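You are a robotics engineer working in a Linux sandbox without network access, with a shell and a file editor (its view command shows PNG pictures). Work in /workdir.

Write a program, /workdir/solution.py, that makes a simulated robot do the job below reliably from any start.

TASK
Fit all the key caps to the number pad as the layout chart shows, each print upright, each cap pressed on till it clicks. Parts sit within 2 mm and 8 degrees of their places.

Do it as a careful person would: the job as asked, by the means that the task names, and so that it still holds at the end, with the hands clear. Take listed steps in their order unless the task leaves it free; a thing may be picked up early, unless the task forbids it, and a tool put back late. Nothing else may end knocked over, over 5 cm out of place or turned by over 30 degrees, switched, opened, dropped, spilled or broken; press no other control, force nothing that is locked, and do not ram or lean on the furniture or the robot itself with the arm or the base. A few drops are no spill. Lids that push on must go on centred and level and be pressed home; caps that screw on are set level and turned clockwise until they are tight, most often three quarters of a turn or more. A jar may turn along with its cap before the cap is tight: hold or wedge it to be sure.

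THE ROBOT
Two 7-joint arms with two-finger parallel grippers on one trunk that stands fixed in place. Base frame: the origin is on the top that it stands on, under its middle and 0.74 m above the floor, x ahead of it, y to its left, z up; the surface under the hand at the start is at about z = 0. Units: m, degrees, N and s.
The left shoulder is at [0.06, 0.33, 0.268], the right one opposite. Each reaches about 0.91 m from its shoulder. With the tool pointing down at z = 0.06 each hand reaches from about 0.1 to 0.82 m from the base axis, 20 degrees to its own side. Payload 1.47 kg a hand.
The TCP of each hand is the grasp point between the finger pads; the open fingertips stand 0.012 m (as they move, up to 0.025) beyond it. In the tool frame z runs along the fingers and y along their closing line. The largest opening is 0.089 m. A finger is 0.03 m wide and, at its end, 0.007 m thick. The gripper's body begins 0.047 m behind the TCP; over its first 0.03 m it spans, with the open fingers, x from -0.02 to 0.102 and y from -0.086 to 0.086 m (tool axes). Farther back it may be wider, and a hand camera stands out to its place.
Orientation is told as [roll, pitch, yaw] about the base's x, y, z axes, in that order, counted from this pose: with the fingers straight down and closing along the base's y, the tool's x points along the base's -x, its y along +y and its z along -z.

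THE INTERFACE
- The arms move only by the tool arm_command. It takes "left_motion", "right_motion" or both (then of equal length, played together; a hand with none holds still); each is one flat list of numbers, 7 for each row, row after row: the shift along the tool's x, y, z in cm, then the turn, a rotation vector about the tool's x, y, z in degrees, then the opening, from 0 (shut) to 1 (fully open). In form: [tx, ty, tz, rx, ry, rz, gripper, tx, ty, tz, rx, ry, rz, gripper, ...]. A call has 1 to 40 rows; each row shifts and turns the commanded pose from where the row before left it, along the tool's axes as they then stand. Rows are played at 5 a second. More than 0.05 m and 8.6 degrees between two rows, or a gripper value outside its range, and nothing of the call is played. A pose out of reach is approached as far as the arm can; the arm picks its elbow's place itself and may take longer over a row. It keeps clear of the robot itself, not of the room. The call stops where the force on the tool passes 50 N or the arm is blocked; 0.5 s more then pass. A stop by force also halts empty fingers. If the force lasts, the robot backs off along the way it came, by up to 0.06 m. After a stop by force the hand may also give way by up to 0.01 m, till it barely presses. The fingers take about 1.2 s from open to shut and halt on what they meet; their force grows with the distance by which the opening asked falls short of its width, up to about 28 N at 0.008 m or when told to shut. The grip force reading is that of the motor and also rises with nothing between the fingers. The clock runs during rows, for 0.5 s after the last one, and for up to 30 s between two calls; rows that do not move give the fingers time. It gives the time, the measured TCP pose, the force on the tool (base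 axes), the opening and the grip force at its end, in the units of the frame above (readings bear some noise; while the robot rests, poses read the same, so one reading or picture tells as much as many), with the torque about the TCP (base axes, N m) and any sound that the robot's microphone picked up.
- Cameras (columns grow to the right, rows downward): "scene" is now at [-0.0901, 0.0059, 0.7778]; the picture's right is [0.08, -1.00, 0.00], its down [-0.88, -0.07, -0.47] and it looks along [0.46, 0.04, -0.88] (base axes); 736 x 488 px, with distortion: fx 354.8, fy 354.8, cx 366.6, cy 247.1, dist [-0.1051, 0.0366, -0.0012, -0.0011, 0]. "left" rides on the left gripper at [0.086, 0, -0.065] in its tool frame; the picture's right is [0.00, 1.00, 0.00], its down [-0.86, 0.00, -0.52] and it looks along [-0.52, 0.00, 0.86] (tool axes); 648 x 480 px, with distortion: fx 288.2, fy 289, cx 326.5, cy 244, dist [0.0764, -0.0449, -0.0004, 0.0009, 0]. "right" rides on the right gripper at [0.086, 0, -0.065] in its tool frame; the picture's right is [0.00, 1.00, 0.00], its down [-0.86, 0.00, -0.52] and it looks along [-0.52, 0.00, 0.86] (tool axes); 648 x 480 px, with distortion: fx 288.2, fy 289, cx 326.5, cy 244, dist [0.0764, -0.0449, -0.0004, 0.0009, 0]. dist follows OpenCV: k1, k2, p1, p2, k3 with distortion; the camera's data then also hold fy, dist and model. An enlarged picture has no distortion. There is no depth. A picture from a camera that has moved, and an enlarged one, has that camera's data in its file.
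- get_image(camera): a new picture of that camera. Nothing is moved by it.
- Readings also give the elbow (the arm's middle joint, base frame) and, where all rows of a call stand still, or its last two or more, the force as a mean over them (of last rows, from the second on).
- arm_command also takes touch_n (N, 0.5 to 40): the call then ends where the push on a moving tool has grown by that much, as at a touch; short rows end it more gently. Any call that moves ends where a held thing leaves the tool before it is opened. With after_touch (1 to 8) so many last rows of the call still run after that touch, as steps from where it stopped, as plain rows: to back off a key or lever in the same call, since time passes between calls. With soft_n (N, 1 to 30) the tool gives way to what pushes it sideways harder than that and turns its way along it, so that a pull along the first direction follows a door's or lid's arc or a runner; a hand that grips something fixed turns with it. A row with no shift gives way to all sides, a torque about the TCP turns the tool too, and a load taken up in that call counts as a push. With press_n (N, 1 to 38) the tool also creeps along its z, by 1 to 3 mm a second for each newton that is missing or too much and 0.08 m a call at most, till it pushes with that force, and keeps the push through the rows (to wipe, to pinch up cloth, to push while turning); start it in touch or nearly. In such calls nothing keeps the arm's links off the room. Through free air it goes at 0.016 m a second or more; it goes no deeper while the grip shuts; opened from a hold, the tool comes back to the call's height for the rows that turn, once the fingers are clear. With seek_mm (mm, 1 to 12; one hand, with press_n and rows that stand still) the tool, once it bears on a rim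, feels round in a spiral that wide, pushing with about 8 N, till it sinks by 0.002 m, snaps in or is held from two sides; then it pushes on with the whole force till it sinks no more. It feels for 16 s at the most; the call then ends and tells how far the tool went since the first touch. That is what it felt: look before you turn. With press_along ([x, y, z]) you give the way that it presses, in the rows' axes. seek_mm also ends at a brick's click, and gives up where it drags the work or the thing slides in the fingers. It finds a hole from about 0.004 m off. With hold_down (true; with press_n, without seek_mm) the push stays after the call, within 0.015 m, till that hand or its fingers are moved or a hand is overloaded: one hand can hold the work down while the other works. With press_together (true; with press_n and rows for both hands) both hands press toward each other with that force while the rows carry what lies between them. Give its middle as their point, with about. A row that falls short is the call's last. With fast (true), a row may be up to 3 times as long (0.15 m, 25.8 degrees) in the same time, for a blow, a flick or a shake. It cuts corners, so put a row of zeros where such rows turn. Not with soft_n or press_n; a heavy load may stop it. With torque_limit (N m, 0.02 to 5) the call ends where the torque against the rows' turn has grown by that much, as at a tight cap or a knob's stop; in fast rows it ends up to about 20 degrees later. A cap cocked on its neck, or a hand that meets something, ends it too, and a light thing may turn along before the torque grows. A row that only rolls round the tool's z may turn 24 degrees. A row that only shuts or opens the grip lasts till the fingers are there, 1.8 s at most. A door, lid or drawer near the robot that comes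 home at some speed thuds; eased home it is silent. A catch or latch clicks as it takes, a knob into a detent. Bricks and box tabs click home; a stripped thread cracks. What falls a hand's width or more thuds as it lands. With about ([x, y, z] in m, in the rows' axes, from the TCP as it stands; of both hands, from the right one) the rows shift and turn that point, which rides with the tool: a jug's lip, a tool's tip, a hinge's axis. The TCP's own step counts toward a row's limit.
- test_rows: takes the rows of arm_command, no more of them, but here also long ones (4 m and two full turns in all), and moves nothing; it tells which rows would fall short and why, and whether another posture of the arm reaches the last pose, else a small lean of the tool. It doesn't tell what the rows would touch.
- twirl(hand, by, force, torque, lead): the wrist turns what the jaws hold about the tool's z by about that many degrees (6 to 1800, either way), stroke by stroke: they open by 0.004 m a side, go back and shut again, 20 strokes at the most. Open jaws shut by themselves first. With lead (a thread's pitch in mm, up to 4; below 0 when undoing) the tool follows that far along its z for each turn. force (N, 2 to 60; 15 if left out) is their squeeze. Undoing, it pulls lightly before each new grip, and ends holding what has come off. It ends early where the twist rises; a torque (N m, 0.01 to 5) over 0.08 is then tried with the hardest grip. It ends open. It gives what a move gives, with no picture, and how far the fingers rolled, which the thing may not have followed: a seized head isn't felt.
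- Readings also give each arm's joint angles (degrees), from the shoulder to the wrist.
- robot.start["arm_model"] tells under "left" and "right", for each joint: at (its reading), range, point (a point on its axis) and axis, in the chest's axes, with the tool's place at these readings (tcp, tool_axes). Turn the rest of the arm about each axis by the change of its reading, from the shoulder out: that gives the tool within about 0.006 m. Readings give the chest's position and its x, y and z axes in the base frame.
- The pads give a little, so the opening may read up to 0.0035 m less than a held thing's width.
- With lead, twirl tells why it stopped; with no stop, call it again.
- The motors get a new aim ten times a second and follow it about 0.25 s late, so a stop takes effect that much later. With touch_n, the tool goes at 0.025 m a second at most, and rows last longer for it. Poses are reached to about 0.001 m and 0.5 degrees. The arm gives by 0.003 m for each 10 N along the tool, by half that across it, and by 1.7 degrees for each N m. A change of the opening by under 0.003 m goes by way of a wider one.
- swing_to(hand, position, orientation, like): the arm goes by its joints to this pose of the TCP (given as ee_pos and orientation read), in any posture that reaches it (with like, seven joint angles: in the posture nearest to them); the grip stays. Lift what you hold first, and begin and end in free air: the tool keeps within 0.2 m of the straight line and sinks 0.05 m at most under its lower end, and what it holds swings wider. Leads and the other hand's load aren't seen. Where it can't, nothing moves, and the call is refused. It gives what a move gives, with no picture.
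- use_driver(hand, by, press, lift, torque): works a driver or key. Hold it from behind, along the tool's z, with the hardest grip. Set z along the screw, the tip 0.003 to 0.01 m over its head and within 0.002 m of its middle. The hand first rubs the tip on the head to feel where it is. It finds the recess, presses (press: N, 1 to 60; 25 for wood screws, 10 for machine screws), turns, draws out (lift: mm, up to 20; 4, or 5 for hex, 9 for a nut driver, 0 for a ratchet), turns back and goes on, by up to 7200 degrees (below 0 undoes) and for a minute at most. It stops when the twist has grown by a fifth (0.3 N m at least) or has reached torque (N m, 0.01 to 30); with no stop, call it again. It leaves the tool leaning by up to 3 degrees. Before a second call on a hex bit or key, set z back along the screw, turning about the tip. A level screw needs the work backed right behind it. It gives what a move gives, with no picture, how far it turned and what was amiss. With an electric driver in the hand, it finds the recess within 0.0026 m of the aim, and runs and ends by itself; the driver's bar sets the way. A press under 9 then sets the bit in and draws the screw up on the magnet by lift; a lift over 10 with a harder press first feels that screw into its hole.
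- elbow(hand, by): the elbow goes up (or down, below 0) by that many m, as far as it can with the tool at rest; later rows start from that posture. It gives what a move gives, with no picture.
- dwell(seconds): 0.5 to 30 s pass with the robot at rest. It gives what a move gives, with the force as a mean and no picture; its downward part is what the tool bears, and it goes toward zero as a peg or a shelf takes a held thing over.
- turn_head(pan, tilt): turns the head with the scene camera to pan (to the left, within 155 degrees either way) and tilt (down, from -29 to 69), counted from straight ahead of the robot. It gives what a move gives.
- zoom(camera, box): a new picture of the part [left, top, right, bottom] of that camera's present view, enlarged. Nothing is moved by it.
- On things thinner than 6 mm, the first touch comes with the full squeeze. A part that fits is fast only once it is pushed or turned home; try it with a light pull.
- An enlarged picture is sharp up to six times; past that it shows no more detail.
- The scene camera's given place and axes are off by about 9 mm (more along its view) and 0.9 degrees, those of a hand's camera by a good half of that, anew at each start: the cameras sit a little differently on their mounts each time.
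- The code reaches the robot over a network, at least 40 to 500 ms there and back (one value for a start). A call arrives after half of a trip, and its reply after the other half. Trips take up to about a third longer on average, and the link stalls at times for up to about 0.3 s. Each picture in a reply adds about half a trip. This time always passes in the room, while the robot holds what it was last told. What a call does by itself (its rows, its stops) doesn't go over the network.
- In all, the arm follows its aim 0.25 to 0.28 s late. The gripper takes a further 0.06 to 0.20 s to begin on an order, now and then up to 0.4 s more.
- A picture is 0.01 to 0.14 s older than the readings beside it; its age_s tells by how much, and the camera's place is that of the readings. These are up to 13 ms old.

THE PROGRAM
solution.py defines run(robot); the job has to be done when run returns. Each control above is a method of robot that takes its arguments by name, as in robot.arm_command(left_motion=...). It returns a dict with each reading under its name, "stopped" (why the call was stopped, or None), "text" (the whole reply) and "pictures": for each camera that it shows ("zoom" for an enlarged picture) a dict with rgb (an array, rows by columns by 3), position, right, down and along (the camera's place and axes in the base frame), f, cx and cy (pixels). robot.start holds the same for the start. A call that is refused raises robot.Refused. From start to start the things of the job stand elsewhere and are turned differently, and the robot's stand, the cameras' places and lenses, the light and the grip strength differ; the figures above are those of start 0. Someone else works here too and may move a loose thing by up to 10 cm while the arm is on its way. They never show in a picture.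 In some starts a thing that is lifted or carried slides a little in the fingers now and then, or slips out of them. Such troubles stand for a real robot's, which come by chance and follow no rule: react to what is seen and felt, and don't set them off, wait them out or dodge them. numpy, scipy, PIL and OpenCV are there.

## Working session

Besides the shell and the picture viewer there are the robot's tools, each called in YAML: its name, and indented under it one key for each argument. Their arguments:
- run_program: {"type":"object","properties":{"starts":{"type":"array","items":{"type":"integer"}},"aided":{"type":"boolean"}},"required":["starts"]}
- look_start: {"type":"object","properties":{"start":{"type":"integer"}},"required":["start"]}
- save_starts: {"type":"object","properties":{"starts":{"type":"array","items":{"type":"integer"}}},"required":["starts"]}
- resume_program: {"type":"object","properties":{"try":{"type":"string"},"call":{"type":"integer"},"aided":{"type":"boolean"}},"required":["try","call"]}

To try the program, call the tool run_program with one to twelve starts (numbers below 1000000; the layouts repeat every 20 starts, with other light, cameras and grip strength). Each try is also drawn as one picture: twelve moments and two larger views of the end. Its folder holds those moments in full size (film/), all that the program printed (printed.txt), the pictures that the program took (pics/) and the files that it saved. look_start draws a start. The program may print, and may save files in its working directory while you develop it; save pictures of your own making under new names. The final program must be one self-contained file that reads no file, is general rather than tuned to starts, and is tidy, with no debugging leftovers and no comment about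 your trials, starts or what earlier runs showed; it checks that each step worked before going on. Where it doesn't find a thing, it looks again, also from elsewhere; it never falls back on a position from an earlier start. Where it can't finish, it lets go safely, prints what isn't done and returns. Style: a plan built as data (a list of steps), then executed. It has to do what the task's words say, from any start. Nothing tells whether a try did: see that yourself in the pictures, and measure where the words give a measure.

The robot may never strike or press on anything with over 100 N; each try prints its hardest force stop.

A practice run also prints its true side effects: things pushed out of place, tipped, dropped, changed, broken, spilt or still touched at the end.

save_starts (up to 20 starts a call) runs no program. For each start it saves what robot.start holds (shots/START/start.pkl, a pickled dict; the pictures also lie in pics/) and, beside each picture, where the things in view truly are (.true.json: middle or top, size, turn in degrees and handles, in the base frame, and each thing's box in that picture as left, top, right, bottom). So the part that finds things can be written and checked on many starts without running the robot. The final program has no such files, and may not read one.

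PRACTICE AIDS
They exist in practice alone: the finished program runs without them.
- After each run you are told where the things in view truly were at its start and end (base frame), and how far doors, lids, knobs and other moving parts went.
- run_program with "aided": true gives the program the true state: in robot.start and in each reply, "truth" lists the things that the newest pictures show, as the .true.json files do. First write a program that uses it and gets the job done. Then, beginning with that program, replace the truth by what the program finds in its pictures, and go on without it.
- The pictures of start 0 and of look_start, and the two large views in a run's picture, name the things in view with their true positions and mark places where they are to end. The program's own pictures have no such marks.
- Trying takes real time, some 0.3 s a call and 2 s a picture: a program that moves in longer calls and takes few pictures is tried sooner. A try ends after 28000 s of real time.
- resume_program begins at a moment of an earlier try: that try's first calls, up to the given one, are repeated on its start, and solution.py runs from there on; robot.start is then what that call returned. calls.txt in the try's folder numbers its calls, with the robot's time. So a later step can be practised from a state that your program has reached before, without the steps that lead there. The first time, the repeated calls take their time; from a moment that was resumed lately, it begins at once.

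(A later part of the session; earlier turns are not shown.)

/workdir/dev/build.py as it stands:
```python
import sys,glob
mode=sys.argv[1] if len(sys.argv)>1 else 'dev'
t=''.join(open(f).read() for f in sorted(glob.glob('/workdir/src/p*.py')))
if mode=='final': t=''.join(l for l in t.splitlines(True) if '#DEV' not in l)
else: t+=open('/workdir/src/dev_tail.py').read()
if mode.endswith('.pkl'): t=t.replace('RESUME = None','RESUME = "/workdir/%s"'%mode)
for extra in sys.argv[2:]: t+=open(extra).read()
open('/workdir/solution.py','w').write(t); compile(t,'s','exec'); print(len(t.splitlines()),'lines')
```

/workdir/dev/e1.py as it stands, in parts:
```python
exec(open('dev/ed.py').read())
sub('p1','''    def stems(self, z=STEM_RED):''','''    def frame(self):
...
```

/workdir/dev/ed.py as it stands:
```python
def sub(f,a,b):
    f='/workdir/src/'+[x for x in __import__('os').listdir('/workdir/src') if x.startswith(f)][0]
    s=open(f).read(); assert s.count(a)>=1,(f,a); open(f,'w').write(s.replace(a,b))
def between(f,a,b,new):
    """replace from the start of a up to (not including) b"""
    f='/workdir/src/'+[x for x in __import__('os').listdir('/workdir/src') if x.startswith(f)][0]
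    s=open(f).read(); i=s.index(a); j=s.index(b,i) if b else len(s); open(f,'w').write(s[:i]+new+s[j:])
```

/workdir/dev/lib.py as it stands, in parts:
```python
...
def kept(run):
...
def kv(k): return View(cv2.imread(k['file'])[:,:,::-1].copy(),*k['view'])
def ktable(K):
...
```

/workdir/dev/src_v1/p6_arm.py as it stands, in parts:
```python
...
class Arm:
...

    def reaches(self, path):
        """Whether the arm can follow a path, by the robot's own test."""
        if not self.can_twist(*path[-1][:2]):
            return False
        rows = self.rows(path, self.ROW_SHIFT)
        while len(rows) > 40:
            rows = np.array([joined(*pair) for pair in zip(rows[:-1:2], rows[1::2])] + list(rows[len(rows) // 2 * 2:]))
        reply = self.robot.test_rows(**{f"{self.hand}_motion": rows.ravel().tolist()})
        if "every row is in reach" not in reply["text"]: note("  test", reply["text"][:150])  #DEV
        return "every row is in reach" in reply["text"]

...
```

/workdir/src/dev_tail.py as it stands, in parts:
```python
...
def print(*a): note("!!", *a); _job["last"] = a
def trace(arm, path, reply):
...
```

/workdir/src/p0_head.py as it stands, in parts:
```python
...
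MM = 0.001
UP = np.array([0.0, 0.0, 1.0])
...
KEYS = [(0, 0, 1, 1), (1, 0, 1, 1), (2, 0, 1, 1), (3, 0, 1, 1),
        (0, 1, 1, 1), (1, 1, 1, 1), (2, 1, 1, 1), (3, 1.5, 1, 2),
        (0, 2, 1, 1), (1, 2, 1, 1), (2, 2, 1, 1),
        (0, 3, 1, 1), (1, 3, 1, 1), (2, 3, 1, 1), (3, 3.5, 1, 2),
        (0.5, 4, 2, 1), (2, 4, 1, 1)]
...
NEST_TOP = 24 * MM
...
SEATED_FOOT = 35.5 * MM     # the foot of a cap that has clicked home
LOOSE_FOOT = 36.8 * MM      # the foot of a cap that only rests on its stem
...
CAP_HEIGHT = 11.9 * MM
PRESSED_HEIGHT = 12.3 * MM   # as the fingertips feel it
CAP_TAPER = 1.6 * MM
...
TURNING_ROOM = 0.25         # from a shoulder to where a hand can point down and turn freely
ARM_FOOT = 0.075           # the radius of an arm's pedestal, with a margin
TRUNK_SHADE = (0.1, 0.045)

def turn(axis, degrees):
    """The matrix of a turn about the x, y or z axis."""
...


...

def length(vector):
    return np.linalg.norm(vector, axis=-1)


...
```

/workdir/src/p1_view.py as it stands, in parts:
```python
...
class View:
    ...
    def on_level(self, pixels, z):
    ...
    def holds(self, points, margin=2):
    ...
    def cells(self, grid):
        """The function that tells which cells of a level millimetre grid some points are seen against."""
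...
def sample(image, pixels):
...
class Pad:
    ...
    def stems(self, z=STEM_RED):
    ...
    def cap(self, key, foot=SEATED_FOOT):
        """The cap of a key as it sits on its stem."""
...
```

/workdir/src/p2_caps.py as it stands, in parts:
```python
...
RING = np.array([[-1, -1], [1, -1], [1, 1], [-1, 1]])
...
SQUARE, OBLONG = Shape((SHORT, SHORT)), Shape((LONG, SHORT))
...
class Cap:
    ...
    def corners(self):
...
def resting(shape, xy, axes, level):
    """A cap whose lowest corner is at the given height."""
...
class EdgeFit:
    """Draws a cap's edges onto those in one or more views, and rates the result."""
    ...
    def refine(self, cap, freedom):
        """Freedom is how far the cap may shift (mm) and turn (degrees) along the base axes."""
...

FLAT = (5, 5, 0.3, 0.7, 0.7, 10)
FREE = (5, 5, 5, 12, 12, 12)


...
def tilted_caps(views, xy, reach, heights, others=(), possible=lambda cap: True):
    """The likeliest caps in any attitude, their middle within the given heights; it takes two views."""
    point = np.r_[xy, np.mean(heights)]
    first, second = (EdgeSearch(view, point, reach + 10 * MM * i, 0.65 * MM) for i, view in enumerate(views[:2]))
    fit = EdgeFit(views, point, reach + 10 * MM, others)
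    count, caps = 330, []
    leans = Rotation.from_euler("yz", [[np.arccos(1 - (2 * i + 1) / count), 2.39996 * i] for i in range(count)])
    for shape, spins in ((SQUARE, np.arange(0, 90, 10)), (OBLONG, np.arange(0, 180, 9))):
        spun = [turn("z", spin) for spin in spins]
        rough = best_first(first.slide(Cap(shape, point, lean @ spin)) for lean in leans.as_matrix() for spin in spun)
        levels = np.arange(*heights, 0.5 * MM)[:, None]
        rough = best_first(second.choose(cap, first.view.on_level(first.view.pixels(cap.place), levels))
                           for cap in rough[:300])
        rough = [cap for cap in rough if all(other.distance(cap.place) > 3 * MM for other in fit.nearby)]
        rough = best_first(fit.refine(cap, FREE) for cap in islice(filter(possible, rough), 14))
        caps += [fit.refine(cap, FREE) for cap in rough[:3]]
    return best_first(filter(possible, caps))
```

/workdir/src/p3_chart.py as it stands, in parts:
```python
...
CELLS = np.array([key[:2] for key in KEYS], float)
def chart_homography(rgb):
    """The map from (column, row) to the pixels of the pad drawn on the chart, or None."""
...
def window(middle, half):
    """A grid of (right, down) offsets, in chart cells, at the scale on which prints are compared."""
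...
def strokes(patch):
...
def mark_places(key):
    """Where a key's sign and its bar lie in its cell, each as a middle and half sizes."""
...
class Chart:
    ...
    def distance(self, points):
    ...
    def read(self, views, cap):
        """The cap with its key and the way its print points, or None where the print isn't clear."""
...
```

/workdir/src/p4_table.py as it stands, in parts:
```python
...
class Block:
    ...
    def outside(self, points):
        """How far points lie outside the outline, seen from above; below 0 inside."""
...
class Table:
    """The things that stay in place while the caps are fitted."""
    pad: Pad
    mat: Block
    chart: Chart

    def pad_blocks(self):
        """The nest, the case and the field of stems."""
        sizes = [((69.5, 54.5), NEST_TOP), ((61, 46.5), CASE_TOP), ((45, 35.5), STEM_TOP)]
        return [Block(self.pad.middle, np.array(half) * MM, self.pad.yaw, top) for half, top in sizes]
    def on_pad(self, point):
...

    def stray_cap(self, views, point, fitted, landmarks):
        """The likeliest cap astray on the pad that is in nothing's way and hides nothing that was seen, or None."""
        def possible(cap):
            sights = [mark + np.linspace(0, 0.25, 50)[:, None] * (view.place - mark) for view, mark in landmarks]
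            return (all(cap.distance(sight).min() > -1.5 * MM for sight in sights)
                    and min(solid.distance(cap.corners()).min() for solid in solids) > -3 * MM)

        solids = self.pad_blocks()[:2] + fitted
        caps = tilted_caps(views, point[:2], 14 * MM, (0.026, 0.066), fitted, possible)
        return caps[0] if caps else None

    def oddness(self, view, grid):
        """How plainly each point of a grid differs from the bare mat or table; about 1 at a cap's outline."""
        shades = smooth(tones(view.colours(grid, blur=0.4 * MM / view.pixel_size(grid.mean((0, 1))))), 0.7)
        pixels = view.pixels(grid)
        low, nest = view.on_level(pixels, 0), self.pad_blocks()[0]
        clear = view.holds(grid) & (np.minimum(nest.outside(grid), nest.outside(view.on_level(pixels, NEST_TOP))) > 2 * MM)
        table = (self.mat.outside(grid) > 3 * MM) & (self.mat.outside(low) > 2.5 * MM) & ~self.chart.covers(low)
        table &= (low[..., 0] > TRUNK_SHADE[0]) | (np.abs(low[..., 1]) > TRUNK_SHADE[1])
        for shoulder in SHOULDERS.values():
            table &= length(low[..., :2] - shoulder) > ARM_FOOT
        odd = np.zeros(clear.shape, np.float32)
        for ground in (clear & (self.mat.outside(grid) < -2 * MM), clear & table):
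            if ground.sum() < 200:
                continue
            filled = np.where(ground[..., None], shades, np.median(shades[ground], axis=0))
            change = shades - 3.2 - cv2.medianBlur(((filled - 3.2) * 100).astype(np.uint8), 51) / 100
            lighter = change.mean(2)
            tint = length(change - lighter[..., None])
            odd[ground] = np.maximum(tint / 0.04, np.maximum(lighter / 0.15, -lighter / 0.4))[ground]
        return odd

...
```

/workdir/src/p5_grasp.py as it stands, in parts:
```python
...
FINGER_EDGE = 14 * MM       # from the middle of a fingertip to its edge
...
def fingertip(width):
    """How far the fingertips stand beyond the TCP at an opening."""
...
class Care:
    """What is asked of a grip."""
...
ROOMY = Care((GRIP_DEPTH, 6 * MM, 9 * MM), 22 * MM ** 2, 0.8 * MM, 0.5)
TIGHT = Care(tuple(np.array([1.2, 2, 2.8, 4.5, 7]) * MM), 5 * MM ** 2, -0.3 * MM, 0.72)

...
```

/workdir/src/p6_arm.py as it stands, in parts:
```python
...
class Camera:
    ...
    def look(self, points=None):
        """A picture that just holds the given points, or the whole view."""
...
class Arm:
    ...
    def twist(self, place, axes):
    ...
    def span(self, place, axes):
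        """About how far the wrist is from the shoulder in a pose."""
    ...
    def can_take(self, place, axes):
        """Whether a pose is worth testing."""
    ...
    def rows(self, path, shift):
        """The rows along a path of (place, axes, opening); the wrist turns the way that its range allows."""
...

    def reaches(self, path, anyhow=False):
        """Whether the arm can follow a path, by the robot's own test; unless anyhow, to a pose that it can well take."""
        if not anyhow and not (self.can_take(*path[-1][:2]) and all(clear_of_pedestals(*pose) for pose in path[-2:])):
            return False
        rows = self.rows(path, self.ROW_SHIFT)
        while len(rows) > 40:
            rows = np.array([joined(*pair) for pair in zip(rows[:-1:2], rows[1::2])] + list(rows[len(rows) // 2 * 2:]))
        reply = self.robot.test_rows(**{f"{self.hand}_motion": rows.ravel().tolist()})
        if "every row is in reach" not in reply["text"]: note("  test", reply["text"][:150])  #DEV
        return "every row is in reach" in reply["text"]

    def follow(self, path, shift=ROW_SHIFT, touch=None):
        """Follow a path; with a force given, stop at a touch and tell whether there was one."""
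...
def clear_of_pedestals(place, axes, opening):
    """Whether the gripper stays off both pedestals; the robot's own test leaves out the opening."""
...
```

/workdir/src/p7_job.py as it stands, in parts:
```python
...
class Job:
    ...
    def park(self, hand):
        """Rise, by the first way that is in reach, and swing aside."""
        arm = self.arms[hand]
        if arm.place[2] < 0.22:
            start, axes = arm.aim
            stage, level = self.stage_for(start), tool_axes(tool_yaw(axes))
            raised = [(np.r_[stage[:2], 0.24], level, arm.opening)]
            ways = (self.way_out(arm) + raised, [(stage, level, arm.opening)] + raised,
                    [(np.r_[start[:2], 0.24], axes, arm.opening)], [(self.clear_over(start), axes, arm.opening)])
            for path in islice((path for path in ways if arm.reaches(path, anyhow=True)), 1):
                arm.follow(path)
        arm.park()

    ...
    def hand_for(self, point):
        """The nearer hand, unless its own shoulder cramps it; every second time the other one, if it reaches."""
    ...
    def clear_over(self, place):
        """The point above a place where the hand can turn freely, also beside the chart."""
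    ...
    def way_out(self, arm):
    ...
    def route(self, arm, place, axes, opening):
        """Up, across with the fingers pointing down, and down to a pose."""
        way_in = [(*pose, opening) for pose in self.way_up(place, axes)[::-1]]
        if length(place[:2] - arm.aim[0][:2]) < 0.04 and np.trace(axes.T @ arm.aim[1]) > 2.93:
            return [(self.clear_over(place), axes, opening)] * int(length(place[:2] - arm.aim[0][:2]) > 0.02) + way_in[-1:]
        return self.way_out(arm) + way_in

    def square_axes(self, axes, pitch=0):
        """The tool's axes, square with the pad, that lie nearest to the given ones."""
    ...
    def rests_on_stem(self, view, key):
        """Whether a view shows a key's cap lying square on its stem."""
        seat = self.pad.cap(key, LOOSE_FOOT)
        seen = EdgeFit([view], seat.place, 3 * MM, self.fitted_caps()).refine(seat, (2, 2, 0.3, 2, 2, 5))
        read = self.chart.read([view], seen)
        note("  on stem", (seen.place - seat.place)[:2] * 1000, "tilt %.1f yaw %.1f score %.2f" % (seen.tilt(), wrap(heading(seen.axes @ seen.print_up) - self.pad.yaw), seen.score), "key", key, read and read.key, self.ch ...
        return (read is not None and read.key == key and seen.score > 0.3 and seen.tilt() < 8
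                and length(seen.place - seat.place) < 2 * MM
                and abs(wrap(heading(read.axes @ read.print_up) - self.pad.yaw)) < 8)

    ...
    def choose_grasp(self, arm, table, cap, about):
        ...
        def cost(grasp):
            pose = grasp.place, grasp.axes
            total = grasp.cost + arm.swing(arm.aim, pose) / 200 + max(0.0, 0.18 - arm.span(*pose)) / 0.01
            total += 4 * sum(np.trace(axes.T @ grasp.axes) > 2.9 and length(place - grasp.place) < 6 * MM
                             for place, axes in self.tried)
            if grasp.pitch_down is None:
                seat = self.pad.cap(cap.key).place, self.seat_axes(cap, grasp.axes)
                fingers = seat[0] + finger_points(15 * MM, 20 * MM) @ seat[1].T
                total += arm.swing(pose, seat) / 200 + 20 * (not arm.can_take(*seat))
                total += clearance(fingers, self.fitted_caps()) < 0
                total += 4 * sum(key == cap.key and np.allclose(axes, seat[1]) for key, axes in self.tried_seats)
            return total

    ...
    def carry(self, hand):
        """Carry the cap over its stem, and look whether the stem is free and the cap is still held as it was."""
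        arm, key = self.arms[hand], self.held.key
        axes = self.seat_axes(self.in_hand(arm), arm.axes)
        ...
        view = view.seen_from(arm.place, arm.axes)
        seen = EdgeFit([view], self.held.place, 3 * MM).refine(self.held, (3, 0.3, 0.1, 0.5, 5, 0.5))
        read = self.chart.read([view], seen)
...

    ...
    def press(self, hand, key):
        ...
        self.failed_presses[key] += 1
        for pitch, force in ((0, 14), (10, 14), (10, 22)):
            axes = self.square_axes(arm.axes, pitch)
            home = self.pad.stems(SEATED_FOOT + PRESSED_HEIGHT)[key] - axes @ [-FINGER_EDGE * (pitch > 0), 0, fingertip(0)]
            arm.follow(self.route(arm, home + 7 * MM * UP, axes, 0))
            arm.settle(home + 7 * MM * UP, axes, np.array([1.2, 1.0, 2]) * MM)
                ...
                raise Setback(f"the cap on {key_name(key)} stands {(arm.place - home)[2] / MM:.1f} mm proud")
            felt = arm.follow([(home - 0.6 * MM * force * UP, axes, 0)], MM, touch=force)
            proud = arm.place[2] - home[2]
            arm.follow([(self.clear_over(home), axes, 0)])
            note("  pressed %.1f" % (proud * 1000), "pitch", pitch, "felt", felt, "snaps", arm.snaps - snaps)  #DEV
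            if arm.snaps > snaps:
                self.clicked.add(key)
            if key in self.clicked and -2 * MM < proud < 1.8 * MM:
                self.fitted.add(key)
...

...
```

```bash
cd /workdir; python - <<'E'
exec(open('dev/ed.py').read())
sub('p5','TIGHT = Care(tuple(np.array([1.2, 2, 2.8, 4.5, 7]) * MM), 5 * MM ** 2, -0.3 * MM, 0.72)','TIGHT = Care((2.8 * MM, 4.5 * MM, 7 * MM), 5 * MM ** 2, -0.3 * MM, 0.72)')
between('p4','    def stray_cap(','    def oddness(','''    def stray_cap(self, views, point, fitted, landmarks):
        """The likeliest cap astray on the pad that is in nothing's way and hides nothing that was seen, or None."""
        def possible(cap):
            sights = [mark + np.linspace(0, 0.25, 50)[:, None] * (view.place - mark) for view, mark in landmarks]
            return (all(other.distance(cap.place) > 3 * MM for other in fitted)
                    and all(cap.distance(sight).min() > -1.5 * MM for sight in sights)
                    and min(solid.distance(cap.corners()).min() for solid in solids) > -3 * MM)

        solids, fit = self.pad_blocks()[:2] + fitted, EdgeFit(views, point, 16 * MM, fitted)
        on_stems = [fit.refine(resting(SQUARE, stem[:2], turn("z", self.pad.yaw), LOOSE_FOOT), ON_STEM)
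                    for stem in self.pad.stems() if length((stem - point)[:2]) < 16 * MM]
        caps = tilted_caps(views, point[:2], 14 * MM, (0.026, 0.066), fitted, possible)
        return max(filter(possible, caps + on_stems), key=lambda cap: cap.score, default=None)

''')
sub('p2','''        rough = [cap for cap in rough if all(other.distance(cap.place) > 3 * MM for other in fit.nearby)]
''','')
sub('p2','''FLAT = (5, 5, 0.3, 0.7, 0.7, 10)
FREE = (5, 5, 5, 12, 12, 12)
''','''# The freedom of a fit for a cap that lies flat, rests on a stem, is in the fingers or lies anyhow.
FLAT = (5, 5, 0.3, 0.7, 0.7, 10)
ON_STEM = (2, 2, 0.3, 2, 2, 5)
HELD = (3, 0.3, 0.1, 0.5, 5, 0.5)
FREE = (5, 5, 5, 12, 12, 12)
''')
sub('p7','.refine(seat, (2, 2, 0.3, 2, 2, 5))','.refine(seat, ON_STEM)')
sub('p7','.refine(self.held, (3, 0.3, 0.1, 0.5, 5, 0.5))','.refine(self.held, HELD)')
E
cat src/p1_view.py src/p3_chart.py
```

```text
# ---------------------------------------------------------------- pictures

@dataclass
class View:
    """A pinhole picture with the place and axes (right, down, along) of its camera."""
    rgb: np.ndarray
    f: float
    centre: np.ndarray
    place: np.ndarray
    axes: np.ndarray

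    def pixels(self, points):
        seen = (points - self.place) @ self.axes
        return self.centre + self.f * seen[..., :2] / seen[..., 2:]

    def on_level(self, pixels, z):
        flat = (np.asarray(pixels, float) - self.centre) / self.f
        rays = flat @ self.axes[:, :2].T + self.axes[:, 2]
        return self.place + rays * (z - self.place[2]) / rays[..., 2:]

    def holds(self, points, margin=2):
        at = self.pixels(points)
        return np.all((at >= margin) & (at < np.array(self.rgb.shape[1::-1]) - 1 - margin), axis=-1)

    def pixel_size(self, point):
        return (point - self.place) @ self.axes[:, 2] / self.f

    def colours(self, points, blur=0.0):
        return sample(smooth(self.rgb, blur), self.pixels(points))

    def cells(self, grid):
        """The function that tells which cells of a level millimetre grid some points are seen against."""
        return lambda points: (self.on_level(self.pixels(points), grid[0, 0, 2]) - grid[0, 0])[:, 1::-1] / MM

    def crop(self, point, reach, step):
        """The surroundings of a point, redrawn with pixels of the given size."""
        scale = self.pixel_size(point) / step
        half = round(reach / step)
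        shift = half - scale * self.pixels(point)
        rgb = cv2.warpAffine(smooth(self.rgb, 0.4 / scale if scale < 0.8 else 0),
                             np.c_[scale * np.eye(2), shift], (2 * half + 1,) * 2, borderMode=cv2.BORDER_REPLICATE)
        return replace(self, rgb=rgb, f=self.f * scale, centre=self.centre * scale + shift)

    def seen_from(self, place, axes):
        return replace(self, place=(self.place - place) @ axes, axes=axes.T @ self.axes)

    def moved(self, error):
        """This view with its camera shifted (mm) and turned (degrees) along its own axes."""
        return replace(self, place=self.place + self.axes @ error[:3] * MM,
                       axes=self.axes @ Rotation.from_rotvec(error[3:6], degrees=True).as_matrix())


def smooth(image, sigma):
    image = np.asarray(image, np.float32)
    return cv2.GaussianBlur(image, (0, 0), sigma) if sigma > 0 else image


def sample(image, pixels):
    grid = pixels.reshape(pixels.shape[0], -1, 2).astype(np.float32)
    values = cv2.remap(image, grid, None, cv2.INTER_LINEAR, borderMode=cv2.BORDER_REPLICATE)
    return values.reshape(pixels.shape[:-1] + image.shape[2:])


def tones(rgb):
    """Colours on a scale where differences don't depend on the exposure."""
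    return np.log(np.asarray(rgb, np.float32) + 25)


def redness(rgb):
    return (rgb[..., 0] - rgb[..., 1:].mean(-1)) / (rgb.mean(-1) + 15)


def blueness(rgb):
    return (rgb[..., 2] - rgb[..., 0]) / (rgb[..., 2] + rgb[..., 0] + 20)


def outlines(mask):
    """The outer contours of a mask, the largest first."""
    found, _ = cv2.findContours(mask.astype(np.uint8), cv2.RETR_EXTERNAL, cv2.CHAIN_APPROX_NONE)
    return sorted(found, key=cv2.contourArea, reverse=True)


def centroid(contour):
    moments = cv2.moments(contour)
    return np.array([moments["m10"], moments["m01"]]) / moments["m00"]


# ---------------------------------------------------------------- the pad

@dataclass
class Pad:
    middle: np.ndarray
    yaw: float

    def frame(self):
        return np.r_[self.middle, 0], turn("z", self.yaw)

    def local(self, points):
        origin, axes = self.frame()
        return (points - origin) @ axes

    def stems(self, z=STEM_RED):
        return np.r_[self.middle, z] + STEM_GRID @ turn("z", self.yaw).T

    def cap(self, key, foot=SEATED_FOOT):
        """The cap of a key as it sits on its stem."""
        _, _, wide, tall = KEYS[key]
        axes = turn("z", self.yaw if tall == 2 else self.yaw - 90)
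        return Cap(SQUARE if wide == tall else OBLONG, self.stems(foot + CAP_HEIGHT / 2)[key], axes,
                   key=key, print_up=turn("z", self.yaw)[:, 0] @ axes)


def find_pad(view, middle, half, yaws):
    """The place where the pattern of red stems fits best, or None."""
    grid = level_grid(middle, np.add(half, 50 * MM), MM, STEM_RED)
    red = redness(view.colours(grid, blur=0.5 * MM / view.pixel_size(np.r_[middle, STEM_RED]))) * view.holds(grid)
    red = np.maximum(red, 0)
    spots = np.clip((smooth(red, 2) - smooth(red, 6)) / 0.08, -1, 1)
    rows, columns = np.array(spots.shape) - 100
    best, pad = 7.0, None
    for yaw in yaws:
        offsets = 50 + np.rint(STEM_GRID @ turn("z", yaw).T / MM).astype(int)
        score = smooth(sum(spots[i:i + rows, j:j + columns] for i, j, _ in offsets), 1)
        i, j = np.unravel_index(score.argmax(), score.shape)
        if score[i, j] > best:
            best, pad = score[i, j], Pad(grid[i + 50, j + 50, :2], yaw)
    return pad


def follow_pad(view, known, pad, step, cells, swings):
    """Where a view shows the pad's rim, and how like it is to a known view, which is given in the pad's frame."""
    def greys(source, points):
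        return tones(source.colours(points, blur=0.5 * step / source.pixel_size(points.mean((0, 1))))).mean(2)

    half, found = np.array([0.075, 0.06]), []
    patch, scene = (level_grid((0, 0), half + extra, step, CASE_TOP) for extra in (0, cells * step))
    rim = (np.abs(patch[..., :2]) > (0.053, 0.043)).any(-1) & known.holds(patch)
    template = greys(known, patch)
    for swing in swings:
        origin, axes = Pad(pad.middle, pad.yaw + swing).frame()
        scores = cv2.matchTemplate(greys(view, origin + scene @ axes.T), template, cv2.TM_CCOEFF_NORMED,
                                   mask=rim.astype(np.uint8))
        scores = np.where(scores <= 1, scores, 0)
        shift = step * (np.array(np.unravel_index(scores.argmax(), scores.shape)) - cells)
        found.append((Pad(pad.middle + axes[:2, :2] @ shift, pad.yaw + swing), scores.max()))
    return max(found, key=lambda option: option[1])


def stem_pixels(view, pad):
    """The bare stems that a view shows near their expected places: {key: pixel}."""
    step, found = 0.15 * MM, {}
    red = redness(smooth(view.rgb, 1))
    for key, stem in enumerate(pad.stems()):
        grid = level_grid(stem[:2], (8 * MM, 8 * MM), step, STEM_RED)
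        if not view.holds(grid[::10, ::10]).all():
            continue
        patch = sample(red, view.pixels(grid))
        low, high = np.percentile(patch, (30, 96))
        if high - low < 0.3:
            continue
        mask = cv2.morphologyEx((patch > low + 0.4 * (high - low)).astype(np.uint8), cv2.MORPH_CLOSE, np.ones((5, 5)))
        contour = outlines(mask)[0]
        if 18 * MM ** 2 < cv2.contourArea(contour) * step ** 2 < 70 * MM ** 2:
            j, i = centroid(contour)
            found[key] = view.pixels(grid[0, 0] + step * np.array([i, j, 0]))
    return found


def stem_errors(view, pad, pixels):
    """How far (mm) the stems are seen from where the pad has them; a stem looks taller from aside."""
    stems = pad.stems()[list(pixels)]
    slope = length((view.place - stems)[:, :2]) / (view.place[2] - STEM_RED)
    expected = view.pixels(stems + np.outer(0.5 * MM * slope, UP))
    return (expected - np.array(list(pixels.values()))) * view.pixel_size(stems)[:, None] / MM


def calibrate(sightings, pad, spread, pad_known=False):
    """Fit a camera's mounting error, and the pad, to pairs of a view and its stem pixels."""
    def unpack(x):
        return x[:6], pad if pad_known else Pad(pad.middle + x[6:8] * MM, pad.yaw + x[8])

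    def residuals(x):
        error, placed = unpack(x)
        misses = [stem_errors(view.moved(error), placed, pixels) for view, pixels in sightings]
        return np.concatenate([np.r_[(m - m.mean(0)).ravel() / 0.12, m.mean(0) / 0.1] for m in misses]
                              + [x[:6] / np.repeat(spread, 3), x[6:] / 100])

    fit = least_squares(residuals, np.zeros(9), loss="soft_l1", f_scale=2)
    error, placed = unpack(fit.x)
    miss = np.median(np.concatenate([length(stem_errors(view.moved(error), placed, px)) for view, px in sightings]))
    return error, placed, miss * MM


# ---------------------------------------------------------------- the chart and the prints

CELLS = np.array([key[:2] for key in KEYS], float)


def chart_homography(rgb):
    """The map from (column, row) to the pixels of the pad drawn on the chart, or None."""
    image = smooth(rgb, 0.8)
    light = image.max(2)
    threshold = 0.55 * np.percentile(light, 80)
    panel = np.float32([[-0.8, -0.75], [3.8, -0.75], [3.8, 5.2], [-0.8, 5.2]])
    solid = cv2.morphologyEx((light < threshold).astype(np.uint8), cv2.MORPH_OPEN, np.ones((2, 2)))
    for outline in outlines(solid)[:6]:
        inside = cv2.drawContours(np.zeros_like(solid), [outline], -1, 1, cv2.FILLED)
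        size = round(inside.sum() ** 0.5 / 8) | 1
        inside = cv2.morphologyEx(inside, cv2.MORPH_OPEN, np.ones((size, size)))
        cells = [cell for cell in outlines(inside & (light > threshold)) if cv2.contourArea(cell) > inside.sum() / 70]
        if len(cells) < 9:
            continue
        rim = outlines(inside)[0][:, 0]
        corners = np.float32([rim[(rim @ way).argmax()] for way in RING])
        middles = np.array([centroid(cell) for cell in cells])
        mapping = cv2.getPerspectiveTransform(panel, corners)
        for tolerance in (0.4, 0.15):
            gaps = length(cv2.perspectiveTransform(middles[None], np.linalg.inv(mapping))[0][:, None] - CELLS)
            near = gaps.min(1) < tolerance
            if near.sum() < 9:
                break
            mapping = np.linalg.inv(cv2.findHomography(middles[near], CELLS[gaps.argmin(1)][near], cv2.RANSAC, 0.025)[0])
        else:
            return mapping
    return None


def window(middle, half):
    """A grid of (right, down) offsets, in chart cells, at the scale on which prints are compared."""
    return level_grid(middle[::-1], half[::-1], 0.0125, 0)[..., 1::-1].copy()


def strokes(patch):
    return smooth(patch, 1) - smooth(patch, 8)


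def mark_places(key):
    """Where a key's sign and its bar lie in its cell, each as a middle and half sizes."""
    return [((0, -0.09), (0.40, 0.30)), ((0, KEYS[key][3] / 2 - 0.15), (0.32, 0.06))]


class Chart:
    """The print of every key as the chart shows it, and the plane in which the chart leans."""
    CELL_ON_CAP = 14.4 * MM
    FOOT_ROW, SIDES = 5.4, (-1.6, 8.8)      # the board's edges, in cells of the pad drawn on it
    LEAN = 31

    def __init__(self, view, mapping):
        grey = smooth(view.rgb, 0.5).mean(2)
        self.marks = [[strokes(sample(grey, cv2.perspectiveTransform(cell + window(*place), mapping)))
                       for place in mark_places(key)] for key, cell in enumerate(CELLS)]
        pixels = cv2.perspectiveTransform(CELLS[None], mapping)[0]

        def on_chart(cells, x, y, yaw, size):
            axes = turn("z", yaw) @ turn("y", self.LEAN)
            return np.r_[x, y, 0] + size * (np.outer(self.FOOT_ROW - cells[:, 1], axes[:, 2]) - np.outer(cells[:, 0], axes[:, 1]))

        guess = np.r_[view.on_level(cv2.perspectiveTransform(np.array([[[0, self.FOOT_ROW]]]), mapping)[0, 0], 0)[:2], 0, 0.04]
        pose = least_squares(lambda pose: (view.pixels(on_chart(CELLS, *pose)) - pixels).ravel(), guess).x
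        self.normal = -(turn("z", pose[2]) @ turn("y", self.LEAN))[:, 0]
        self.foot = on_chart(np.c_[self.SIDES, [self.FOOT_ROW] * 2], *pose)
        self.miss = np.abs(view.pixels(on_chart(CELLS, *pose)) - pixels).max(), pose  #DEV

    def distance(self, points):
        return (points - self.foot[0]) @ self.normal

    def covers(self, points):
        """Which points of the table are under or behind the chart."""
        span = self.foot[1] - self.foot[0]
        share = (points - self.foot[0]) @ span / (span @ span)
        return (self.distance(points) < 4 * MM) & (np.abs(share - 0.5) < 0.6)

    def match(self, view, cap, key, up, slack=0.11):
        """How well a cap's top, with the given way up, shows a key's sign and bar; 1 at best."""
        grey = smooth(view.rgb.mean(2), 0.1 * MM / view.pixel_size(cap.place))
        fits = []
        spread = (-0.12, 0.12) if KEYS[key][3] == 2 else (0, -0.04)
        for (middle, half), mark, lower in zip(mark_places(key), self.marks[key], spread):
            offsets = window(np.add(middle, (0, lower)), np.add(half, slack))
            points = self.CELL_ON_CAP * offsets @ np.array([np.cross(up, UP), -up]) + UP * CAP_HEIGHT / 2
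            patch = sample(grey, view.pixels(cap.world(points)))
            inked = np.ptp(tones(patch)) > 0.25
            fits.append(inked * cv2.matchTemplate(strokes(patch), mark, cv2.TM_CCOEFF_NORMED).max())
        return fits[0] - max(0.0, 0.8 - fits[1])

    def read(self, views, cap):
        """The cap with its key and the way its print points, or None where the print isn't clear."""
        for view in views:
            if cap.facing(view)[TOP] < 0.4:
                continue
            view, matches = view.crop(cap.place, 25 * MM, view.pixel_size(cap.place)), []
            for key, quarter in product(range(len(KEYS)), range(4)):
                right, up, _ = turn("z", 90 * quarter).T
                if tuple(np.rint(np.abs([right[:2], up[:2]]) @ cap.shape.half / SHORT)) == KEYS[key][2:]:
                    matches.append((self.match(view, cap, key, up), key, up))
            (best, key, up), (second, _, _) = sorted(matches, key=lambda match: -match[0])[:2]
            self.last = "%.2f/%.2f" % (best, second)  #DEV
            if best > 0.65 and best - second > 0.05:
                return replace(cap, key=key, print_up=up)
        return None
```

```bash
cd /workdir; grep -n -v '#DEV' src/p*.py | awk -F: '{l=$0; sub(/^[^:]*:[^:]*:/,"",l); if (length(l)>120) print $1":"$2": "l}' | sed 's/src\///'
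```

```text
p3_chart.py:31:             mapping = np.linalg.inv(cv2.findHomography(middles[near], CELLS[gaps.argmin(1)][near], cv2.RANSAC, 0.025)[0])
p3_chart.py:65:             return np.r_[x, y, 0] + size * (np.outer(self.FOOT_ROW - cells[:, 1], axes[:, 2]) - np.outer(cells[:, 0], axes[:, 1]))
p3_chart.py:67:         guess = np.r_[view.on_level(cv2.perspectiveTransform(np.array([[[0, self.FOOT_ROW]]]), mapping)[0, 0], 0)[:2], 0, 0.04]
p4_table.py:118:         clear = view.holds(grid) & (np.minimum(nest.outside(grid), nest.outside(view.on_level(pixels, NEST_TOP))) > 2 * MM)
p4_table.py:153:             caps.append(replace(cap, score=cap.score + 0.5 * (np.sum(weight * covered * (1 - explained)) / covered.sum() - 0.6)))
p6_arm.py:52:             self.mounted = np.array(picture["position"]), np.array([picture[way] for way in ("right", "down", "along")]).T
p6_arm.py:95:         return self.TWIST[0] < self.twist(place, axes) < self.TWIST[1] and self.SPAN[0] < self.span(place, axes) < self.SPAN[1]
p6_arm.py:122:         """Whether the arm can follow a path, by the robot's own test; unless anyhow, to a pose that it can well take."""
p7_job.py:81:                 corners = cv2.perspectiveTransform(np.array([[[-1.3, -1.2], [4.3, -1.2], [4.3, 5.6], [-1.3, 5.6]]]), mapping)
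p7_job.py:121:         rough, self.pad = self.pad, Pad(np.mean([pad.middle for pad in pads], axis=0), np.mean([pad.yaw for pad in pads]))
p7_job.py:191:             return not self.table.on_pad(cap.place), self.hand_for(cap.place), awkward, length(cap.place[:2] - self.pad.middle)
p7_job.py:299:             return [(self.clear_over(place), axes, opening)] * int(length(place[:2] - arm.aim[0][:2]) > 0.02) + way_in[-1:]
p7_job.py:545:             home = self.pad.stems(SEATED_FOOT + PRESSED_HEIGHT)[key] - axes @ [-FINGER_EDGE * (pitch > 0), 0, fingertip(0)]
p7_job.py:615:             arm.follow([(*arm.aim, opening)] * 2 + [(raised, axes, opening), (raised - 0.03 * axes[:, 2], axes, opening)], 0.01)
```

```bash
cd /workdir; cat runs/01[78]_*/log.txt runs/02[012]_*/log.txt | grep -o -E "pressed -?[0-9.]+ pitch [0-9]+ felt \w+ snaps [0-9]" | awk '{printf "%.1f p%s %s s%s\n", int($2*2+100.5)/2-50,$4,$6,$8}' | sort -n | uniq -c | column -c 160; grep -B3 -A1 -E "pressed (0\.[7-9]|1\.)" runs/021_start302/log.txt | cut -c1-170; grep -E "pressed|key [0-9]+$" runs/021_start302/log.txt | grep pressed | cut -c1-60 | column -c 160
```

```text
 305 #210   held [ 0.18 -0.02  0.  ] lean 2.8 score 0.74 key 1 0.97/0.27 w 0.0153
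 312 #215   seat miss [-0.14  0.56 -2.75] w 0.0153 snaps 0
 315 #218   on stem [ 0.11 -0.17] tilt 1.0 yaw 0.3 score 0.80 key 1 1 0.99/0.35
 322 #222   pressed 1.2 pitch 0 felt True snaps 1
 322 #222 inspect left [430.13 287.45  19.94] tilt 0 score 0.97 again 0
--
 370 #257   held [-0.02 -0.35  0.01] lean 0.5 score 0.77 key 5 0.94/0.82 w 0.0154
 375 #261   seat miss [ 0.26  0.45 -3.11] w 0.0154 snaps 0
 379 #264   on stem [-0.32 -0.19] tilt 0.3 yaw 0.4 score 0.73 key 5 5 0.99/0.85
 386 #269   pressed 1.4 pitch 0 felt True snaps 0
 392 #273   pressed -0.0 pitch 10 felt True snaps 1bash: column: command not found
bash: column: command not found
```

```bash
cd /workdir; cat runs/01[78]_*/log.txt runs/02[012]_*/log.txt | grep -o -E "pressed -?[0-9.]+ pitch [0-9]+ felt \w+ snaps [0-9]" | awk '{printf "%.1f p%s %s s%s\n", int($2*2+100.5)/2-50,$4,$6,$8}' | sort -n | uniq -c | tr -s ' ' | paste -sd';'; grep -B5 -A1 "pressed 1.2" runs/021_start302/trace.txt | cut -c1-150; grep -B4 -A4 "pressed 1.4" runs/021_start302/trace.txt | cut -c1-150
```

```text
 1 -0.5 p0 True s1; 314 0.0 p0 True s1; 3 0.0 p10 True s1; 28 0.5 p0 True s1; 2 1.0 p0 True s0; 2 1.0 p0 True s1; 1 1.5 p0 True s0; 6 1.5 p0 True s1
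states/press_218.pkl
l 317.1 [382.7  59.3  79.9] e [-0.4  0.3  0.5] [0.0, 0.1, -90.6] F [-0.3, 0.5, 0.7] w 0.0 j [ 52   5 -12 138   2  37 128]  
l 318.9 [384.   59.   73.7] e [ 0.9 -0.  -0.4] [0.1, 0.1, -90.7] F [0.6, -1.8, 0.0] w 0.0 j [ 52   6 -12 138   2  36 128] stopped in row 4 (left hand)
l 321.1 [384.3  58.9  73.6] e [ 1.2 -0.1  9.6] [0.1, 0.1, -90.1] F [-0.9, -0.1, 1.7] w 0.0 j [ 52   6 -12 138   2  36 128] stopped in row 7 (left hand
l 322.0 [382.   59.4 103.3] e [-1.1  0.4 -1.7] [0.0, -0.3, -90.6] F [-1.2, 0.5, -1.0] w 0.0 j [ 52   2 -12 137   1  40 129]  
  pressed 1.2 pitch 0 felt True snaps 1
states/inspect_222.pkl
l 381.3 [363.3  59.3  79.4] e [-0.8  0.1  0. ] [-0.1, 0.2, 179.5] F [-0.1, 0.9, -0.9] w 0.0 j [ 43   3  -2 141   0  36  42]  
l 382.8 [364.5  58.2  74.9] e [ 0.4 -1.   0.8] [-0.1, 0.2, 179.5] F [0.0, -0.6, 0.0] w 0.0 j [ 43   4  -1 141   0  35  42]  
l 385.1 [364.   57.6  73.8] e [-0.1 -1.6  9.8] [-0.1, 0.1, 179.6] F [0.3, 0.6, 0.4] w 0.0 j [ 43   4  -1 141   0  35  42] stopped in row 8 (left hand)
l 386.1 [363.1  58.9 104.6] e [-1.  -0.3 -0.4] [0.3, 0.1, 179.6] F [-0.1, 0.0, 0.8] w 0.0 j [ 43  -1  -1 140   0  40  41]  
  pressed 1.4 pitch 0 felt True snaps 0
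l 387.2 [374.   58.2  82. ] e [ 0.4 -0.9  0.6] [-0.2, 9.5, 179.7] F [-0.6, -0.6, -0.6] w 0.0 j [ 43   1  -1 145 -14  27  54]  
l 388.7 [373.3  59.   75.9] e [-0.3 -0.1 -0.2] [-0.2, 10.0, 179.7] F [0.1, 0.1, -0.1] w 0.0 j [ 43   2  -1 146 -16  26  56]  
l 391.2 [373.8  58.9  74.4] e [ 0.2 -0.2  8.4] [0.0, 10.0, 179.2] F [-0.2, 1.0, 2.2] w 0.0 j [ 43   2  -1 146 -16  25  55] stopped in row 8 (left hand
l 392.1 [372.8  60.2 104.8] e [-0.8  1.1 -0.2] [0.1, 10.0, 179.7] F [0.1, -0.5, 0.7] w 0.0 j [ 43  -3   0 146 -13  31  53]  
```

```bash
cd /workdir; python - <<'E'
exec(open('dev/ed.py').read())
sub('p7','''        for pitch, force in ((0, 14), (10, 14), (10, 22)):
            axes = self.square_axes(arm.axes, pitch)
            home = self.pad.stems(SEATED_FOOT + PRESSED_HEIGHT)[key] - axes @ [-FINGER_EDGE * (pitch > 0), 0, fingertip(0)]
''','''        top = self.pad.stems(SEATED_FOOT + PRESSED_HEIGHT)[key]
        for pitch, force, allowed in ((0, 14, 0.8 * MM), (10, 17, 0.8 * MM), (10, 22, 1.8 * MM)):
            axes = self.square_axes(arm.axes, pitch)
            home = top - axes @ [-FINGER_EDGE * (pitch > 0), 0, fingertip(0)]
''')
sub('p7','-2 * MM < proud < 1.8 * MM','-2 * MM < proud < allowed')
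sub('p7','''            felt = arm.follow([(home - 0.6 * MM * force * UP, axes, 0)], MM, touch=force)
''','''            arm.follow([(home - 0.6 * MM * force * UP, axes, 0)], MM, touch=force)
''')
sub('p7','"pitch", pitch, "felt", felt, ','"pitch", pitch, ')
sub('p3','''            mapping = np.linalg.inv(cv2.findHomography(middles[near], CELLS[gaps.argmin(1)][near], cv2.RANSAC, 0.025)[0])
''','''            inverse, _ = cv2.findHomography(middles[near], CELLS[gaps.argmin(1)][near], cv2.RANSAC, 0.025)
            if inverse is None:
                break
            mapping = np.linalg.inv(inverse)
''')
sub('p3','''CELLS = np.array([key[:2] for key in KEYS], float)

''','''CELLS = np.array([key[:2] for key in KEYS], float)


def mapped(mapping, points):
    points = np.asarray(points, float)
    return cv2.perspectiveTransform(points.reshape(1, -1, 2), mapping).reshape(points.shape)

''')
sub('p3','cv2.perspectiveTransform(middles[None], np.linalg.inv(mapping))[0][:, None]','mapped(np.linalg.inv(mapping), middles)[:, None]')
sub('p3','''        self.marks = [[strokes(sample(grey, cv2.perspectiveTransform(cell + window(*place), mapping)))
                       for place in mark_places(key)] for key, cell in enumerate(CELLS)]
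        pixels = cv2.perspectiveTransform(CELLS[None], mapping)[0]
''','''        self.marks = [[strokes(sample(grey, mapped(mapping, cell + window(*place)))) for place in mark_places(key)]
                      for key, cell in enumerate(CELLS)]
        pixels = mapped(mapping, CELLS)
''')
sub('p3','''            axes = turn("z", yaw) @ turn("y", self.LEAN)
            return np.r_[x, y, 0] + size * (np.outer(self.FOOT_ROW - cells[:, 1], axes[:, 2]) - np.outer(cells[:, 0], axes[:, 1]))
''','''            _, left, up = (turn("z", yaw) @ turn("y", self.LEAN)).T
            return np.r_[x, y, 0] + size * (np.outer(self.FOOT_ROW - cells[:, 1], up) - np.outer(cells[:, 0], left))
''')
sub('p3','cv2.perspectiveTransform(np.array([[[0, self.FOOT_ROW]]]), mapping)[0, 0], 0)','mapped(mapping, [0, self.FOOT_ROW]), 0)')
sub('p7','''                corners = cv2.perspectiveTransform(np.array([[[-1.3, -1.2], [4.3, -1.2], [4.3, 5.6], [-1.3, 5.6]]]), mapping)
                view = self.head.look(view.on_level(corners[0], 0))
''','''                view = self.head.look(view.on_level(mapped(mapping, (1.5, 2.2) + RING * (2.8, 3.4)), 0))
''')
sub('p4','''        clear = view.holds(grid) & (np.minimum(nest.outside(grid), nest.outside(view.on_level(pixels, NEST_TOP))) > 2 * MM)
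''','''        beside_nest = np.minimum(nest.outside(grid), nest.outside(view.on_level(pixels, NEST_TOP))) > 2 * MM
        clear = view.holds(grid) & beside_nest
''')
sub('p4','''            caps.append(replace(cap, score=cap.score + 0.5 * (np.sum(weight * covered * (1 - explained)) / covered.sum() - 0.6)))
''','''            filled = np.sum(weight * covered * (1 - explained)) / covered.sum()
            caps.append(replace(cap, score=cap.score + 0.5 * (filled - 0.6)))
''')
sub('p4','"""The things that stay in place while the caps are fitted."""','"""The pad in its nest, the mat and the chart, among which the caps lie."""')
sub('p6','''            self.mounted = np.array(picture["position"]), np.array([picture[way] for way in ("right", "down", "along")]).T
''','''            self.mounted = np.array(picture["position"]), np.c_[picture["right"], picture["down"], picture["along"]]
''')
sub('p6','''        return self.TWIST[0] < self.twist(place, axes) < self.TWIST[1] and self.SPAN[0] < self.span(place, axes) < self.SPAN[1]
''','''        return (self.TWIST[0] < self.twist(place, axes) < self.TWIST[1]
                and self.SPAN[0] < self.span(place, axes) < self.SPAN[1])
''')
between('p6','    def reaches(self, path, anyhow=False):','        rows = self.rows(path, self.ROW_SHIFT)','''    def reaches(self, path):
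        """Whether the arm can follow a path to a pose that it can well take."""
        return (self.can_take(*path[-1][:2]) and all(clear_of_pedestals(*pose) for pose in path[-2:])
                and self.can_follow(path))

    def can_follow(self, path):
        """Whether the arm can follow a path, by the robot's own test."""
''')
sub('p7','''            for path in islice((path for path in ways if arm.reaches(path, anyhow=True)), 1):
                arm.follow(path)
''','''            path = next(filter(arm.can_follow, ways), None)
            if path:
                arm.follow(path)
''')
sub('p7','''        rough, self.pad = self.pad, Pad(np.mean([pad.middle for pad in pads], axis=0), np.mean([pad.yaw for pad in pads]))
''','''        rough = self.pad
        self.pad = Pad(np.mean([pad.middle for pad in pads], axis=0), np.mean([pad.yaw for pad in pads]))
''')
sub('p7','''            return not self.table.on_pad(cap.place), self.hand_for(cap.place), awkward, length(cap.place[:2] - self.pad.middle)
''','''            distance = length(cap.place[:2] - self.pad.middle)
            return not self.table.on_pad(cap.place), self.hand_for(cap.place), awkward, distance
''')
sub('p7','''        if length(place[:2] - arm.aim[0][:2]) < 0.04 and np.trace(axes.T @ arm.aim[1]) > 2.93:
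            return [(self.clear_over(place), axes, opening)] * int(length(place[:2] - arm.aim[0][:2]) > 0.02) + way_in[-1:]
        return self.way_out(arm) + way_in
''','''        across = length(place[:2] - arm.aim[0][:2])
        if across >= 0.04 or angle_between(axes, arm.aim[1]) > 15.2:
            return self.way_out(arm) + way_in
        return ([(self.clear_over(place), axes, opening)] if across > 0.02 else []) + way_in[-1:]
''')
sub('p7','np.trace(axes.T @ grasp.axes) > 2.9 and','angle_between(axes, grasp.axes) < 18 and')
sub('p0','''def length(vector):''','''def angle_between(axes, other):
    return np.degrees(Rotation.from_matrix(axes.T @ other).magnitude())


def length(vector):''')
sub('p7','''            arm.follow([(*arm.aim, opening)] * 2 + [(raised, axes, opening), (raised - 0.03 * axes[:, 2], axes, opening)], 0.01)
''','''            leaving = [(raised, axes, opening), (raised - 0.03 * axes[:, 2], axes, opening)]
            arm.follow([(*arm.aim, opening)] * 2 + leaving, 0.01)
''')
sub('p0','ARM_FOOT = 0.075           #','ARM_FOOT = 0.075            #')
sub('p0','PRESSED_HEIGHT = 12.3 * MM   #','PRESSED_HEIGHT = 12.3 * MM  #')
sub('p0','TRUNK_SHADE = (0.1, 0.045)','TRUNK_SHADE = (0.1, 0.045)  # how far ahead and aside the trunk hides the table')
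E
python dev/build.py; python dev/names.py; python - <<'E'
exec(open('/workdir/dev/lib.py').read())
import os; os.chdir('/workdir')
K=kept('runs/020_start302'); T=ktable(K); k=[k for k in K if k['tag']=='chart'][0]; print(T.chart.foot, np.abs(chart_homography(kv(k).rgb)-k['mapping']).max())
E
grep -h "table" runs/020_start302/log.txt | cut -c1-400
```

```text
1893 lines
undefined set()
self attrs {'__dict__'}
unused {'__getattr__', 'persistent_id', 'persistent_load'}
[[ 0.53  0.27  0.  ]
 [ 0.53 -0.18  0.  ]] 0.0
  47 #33 table Pad(middle=array([0.34, 0.05]), yaw=np.float64(-0.01961742294329631)) Block(middle=array([0.34, 0.05]), half=array([0.16, 0.33]), yaw=0.0, top=0.014) [-0.86 -0.    0.52] [ 0.53  0.27  0.    0.53 -0.18  0.  ]
```

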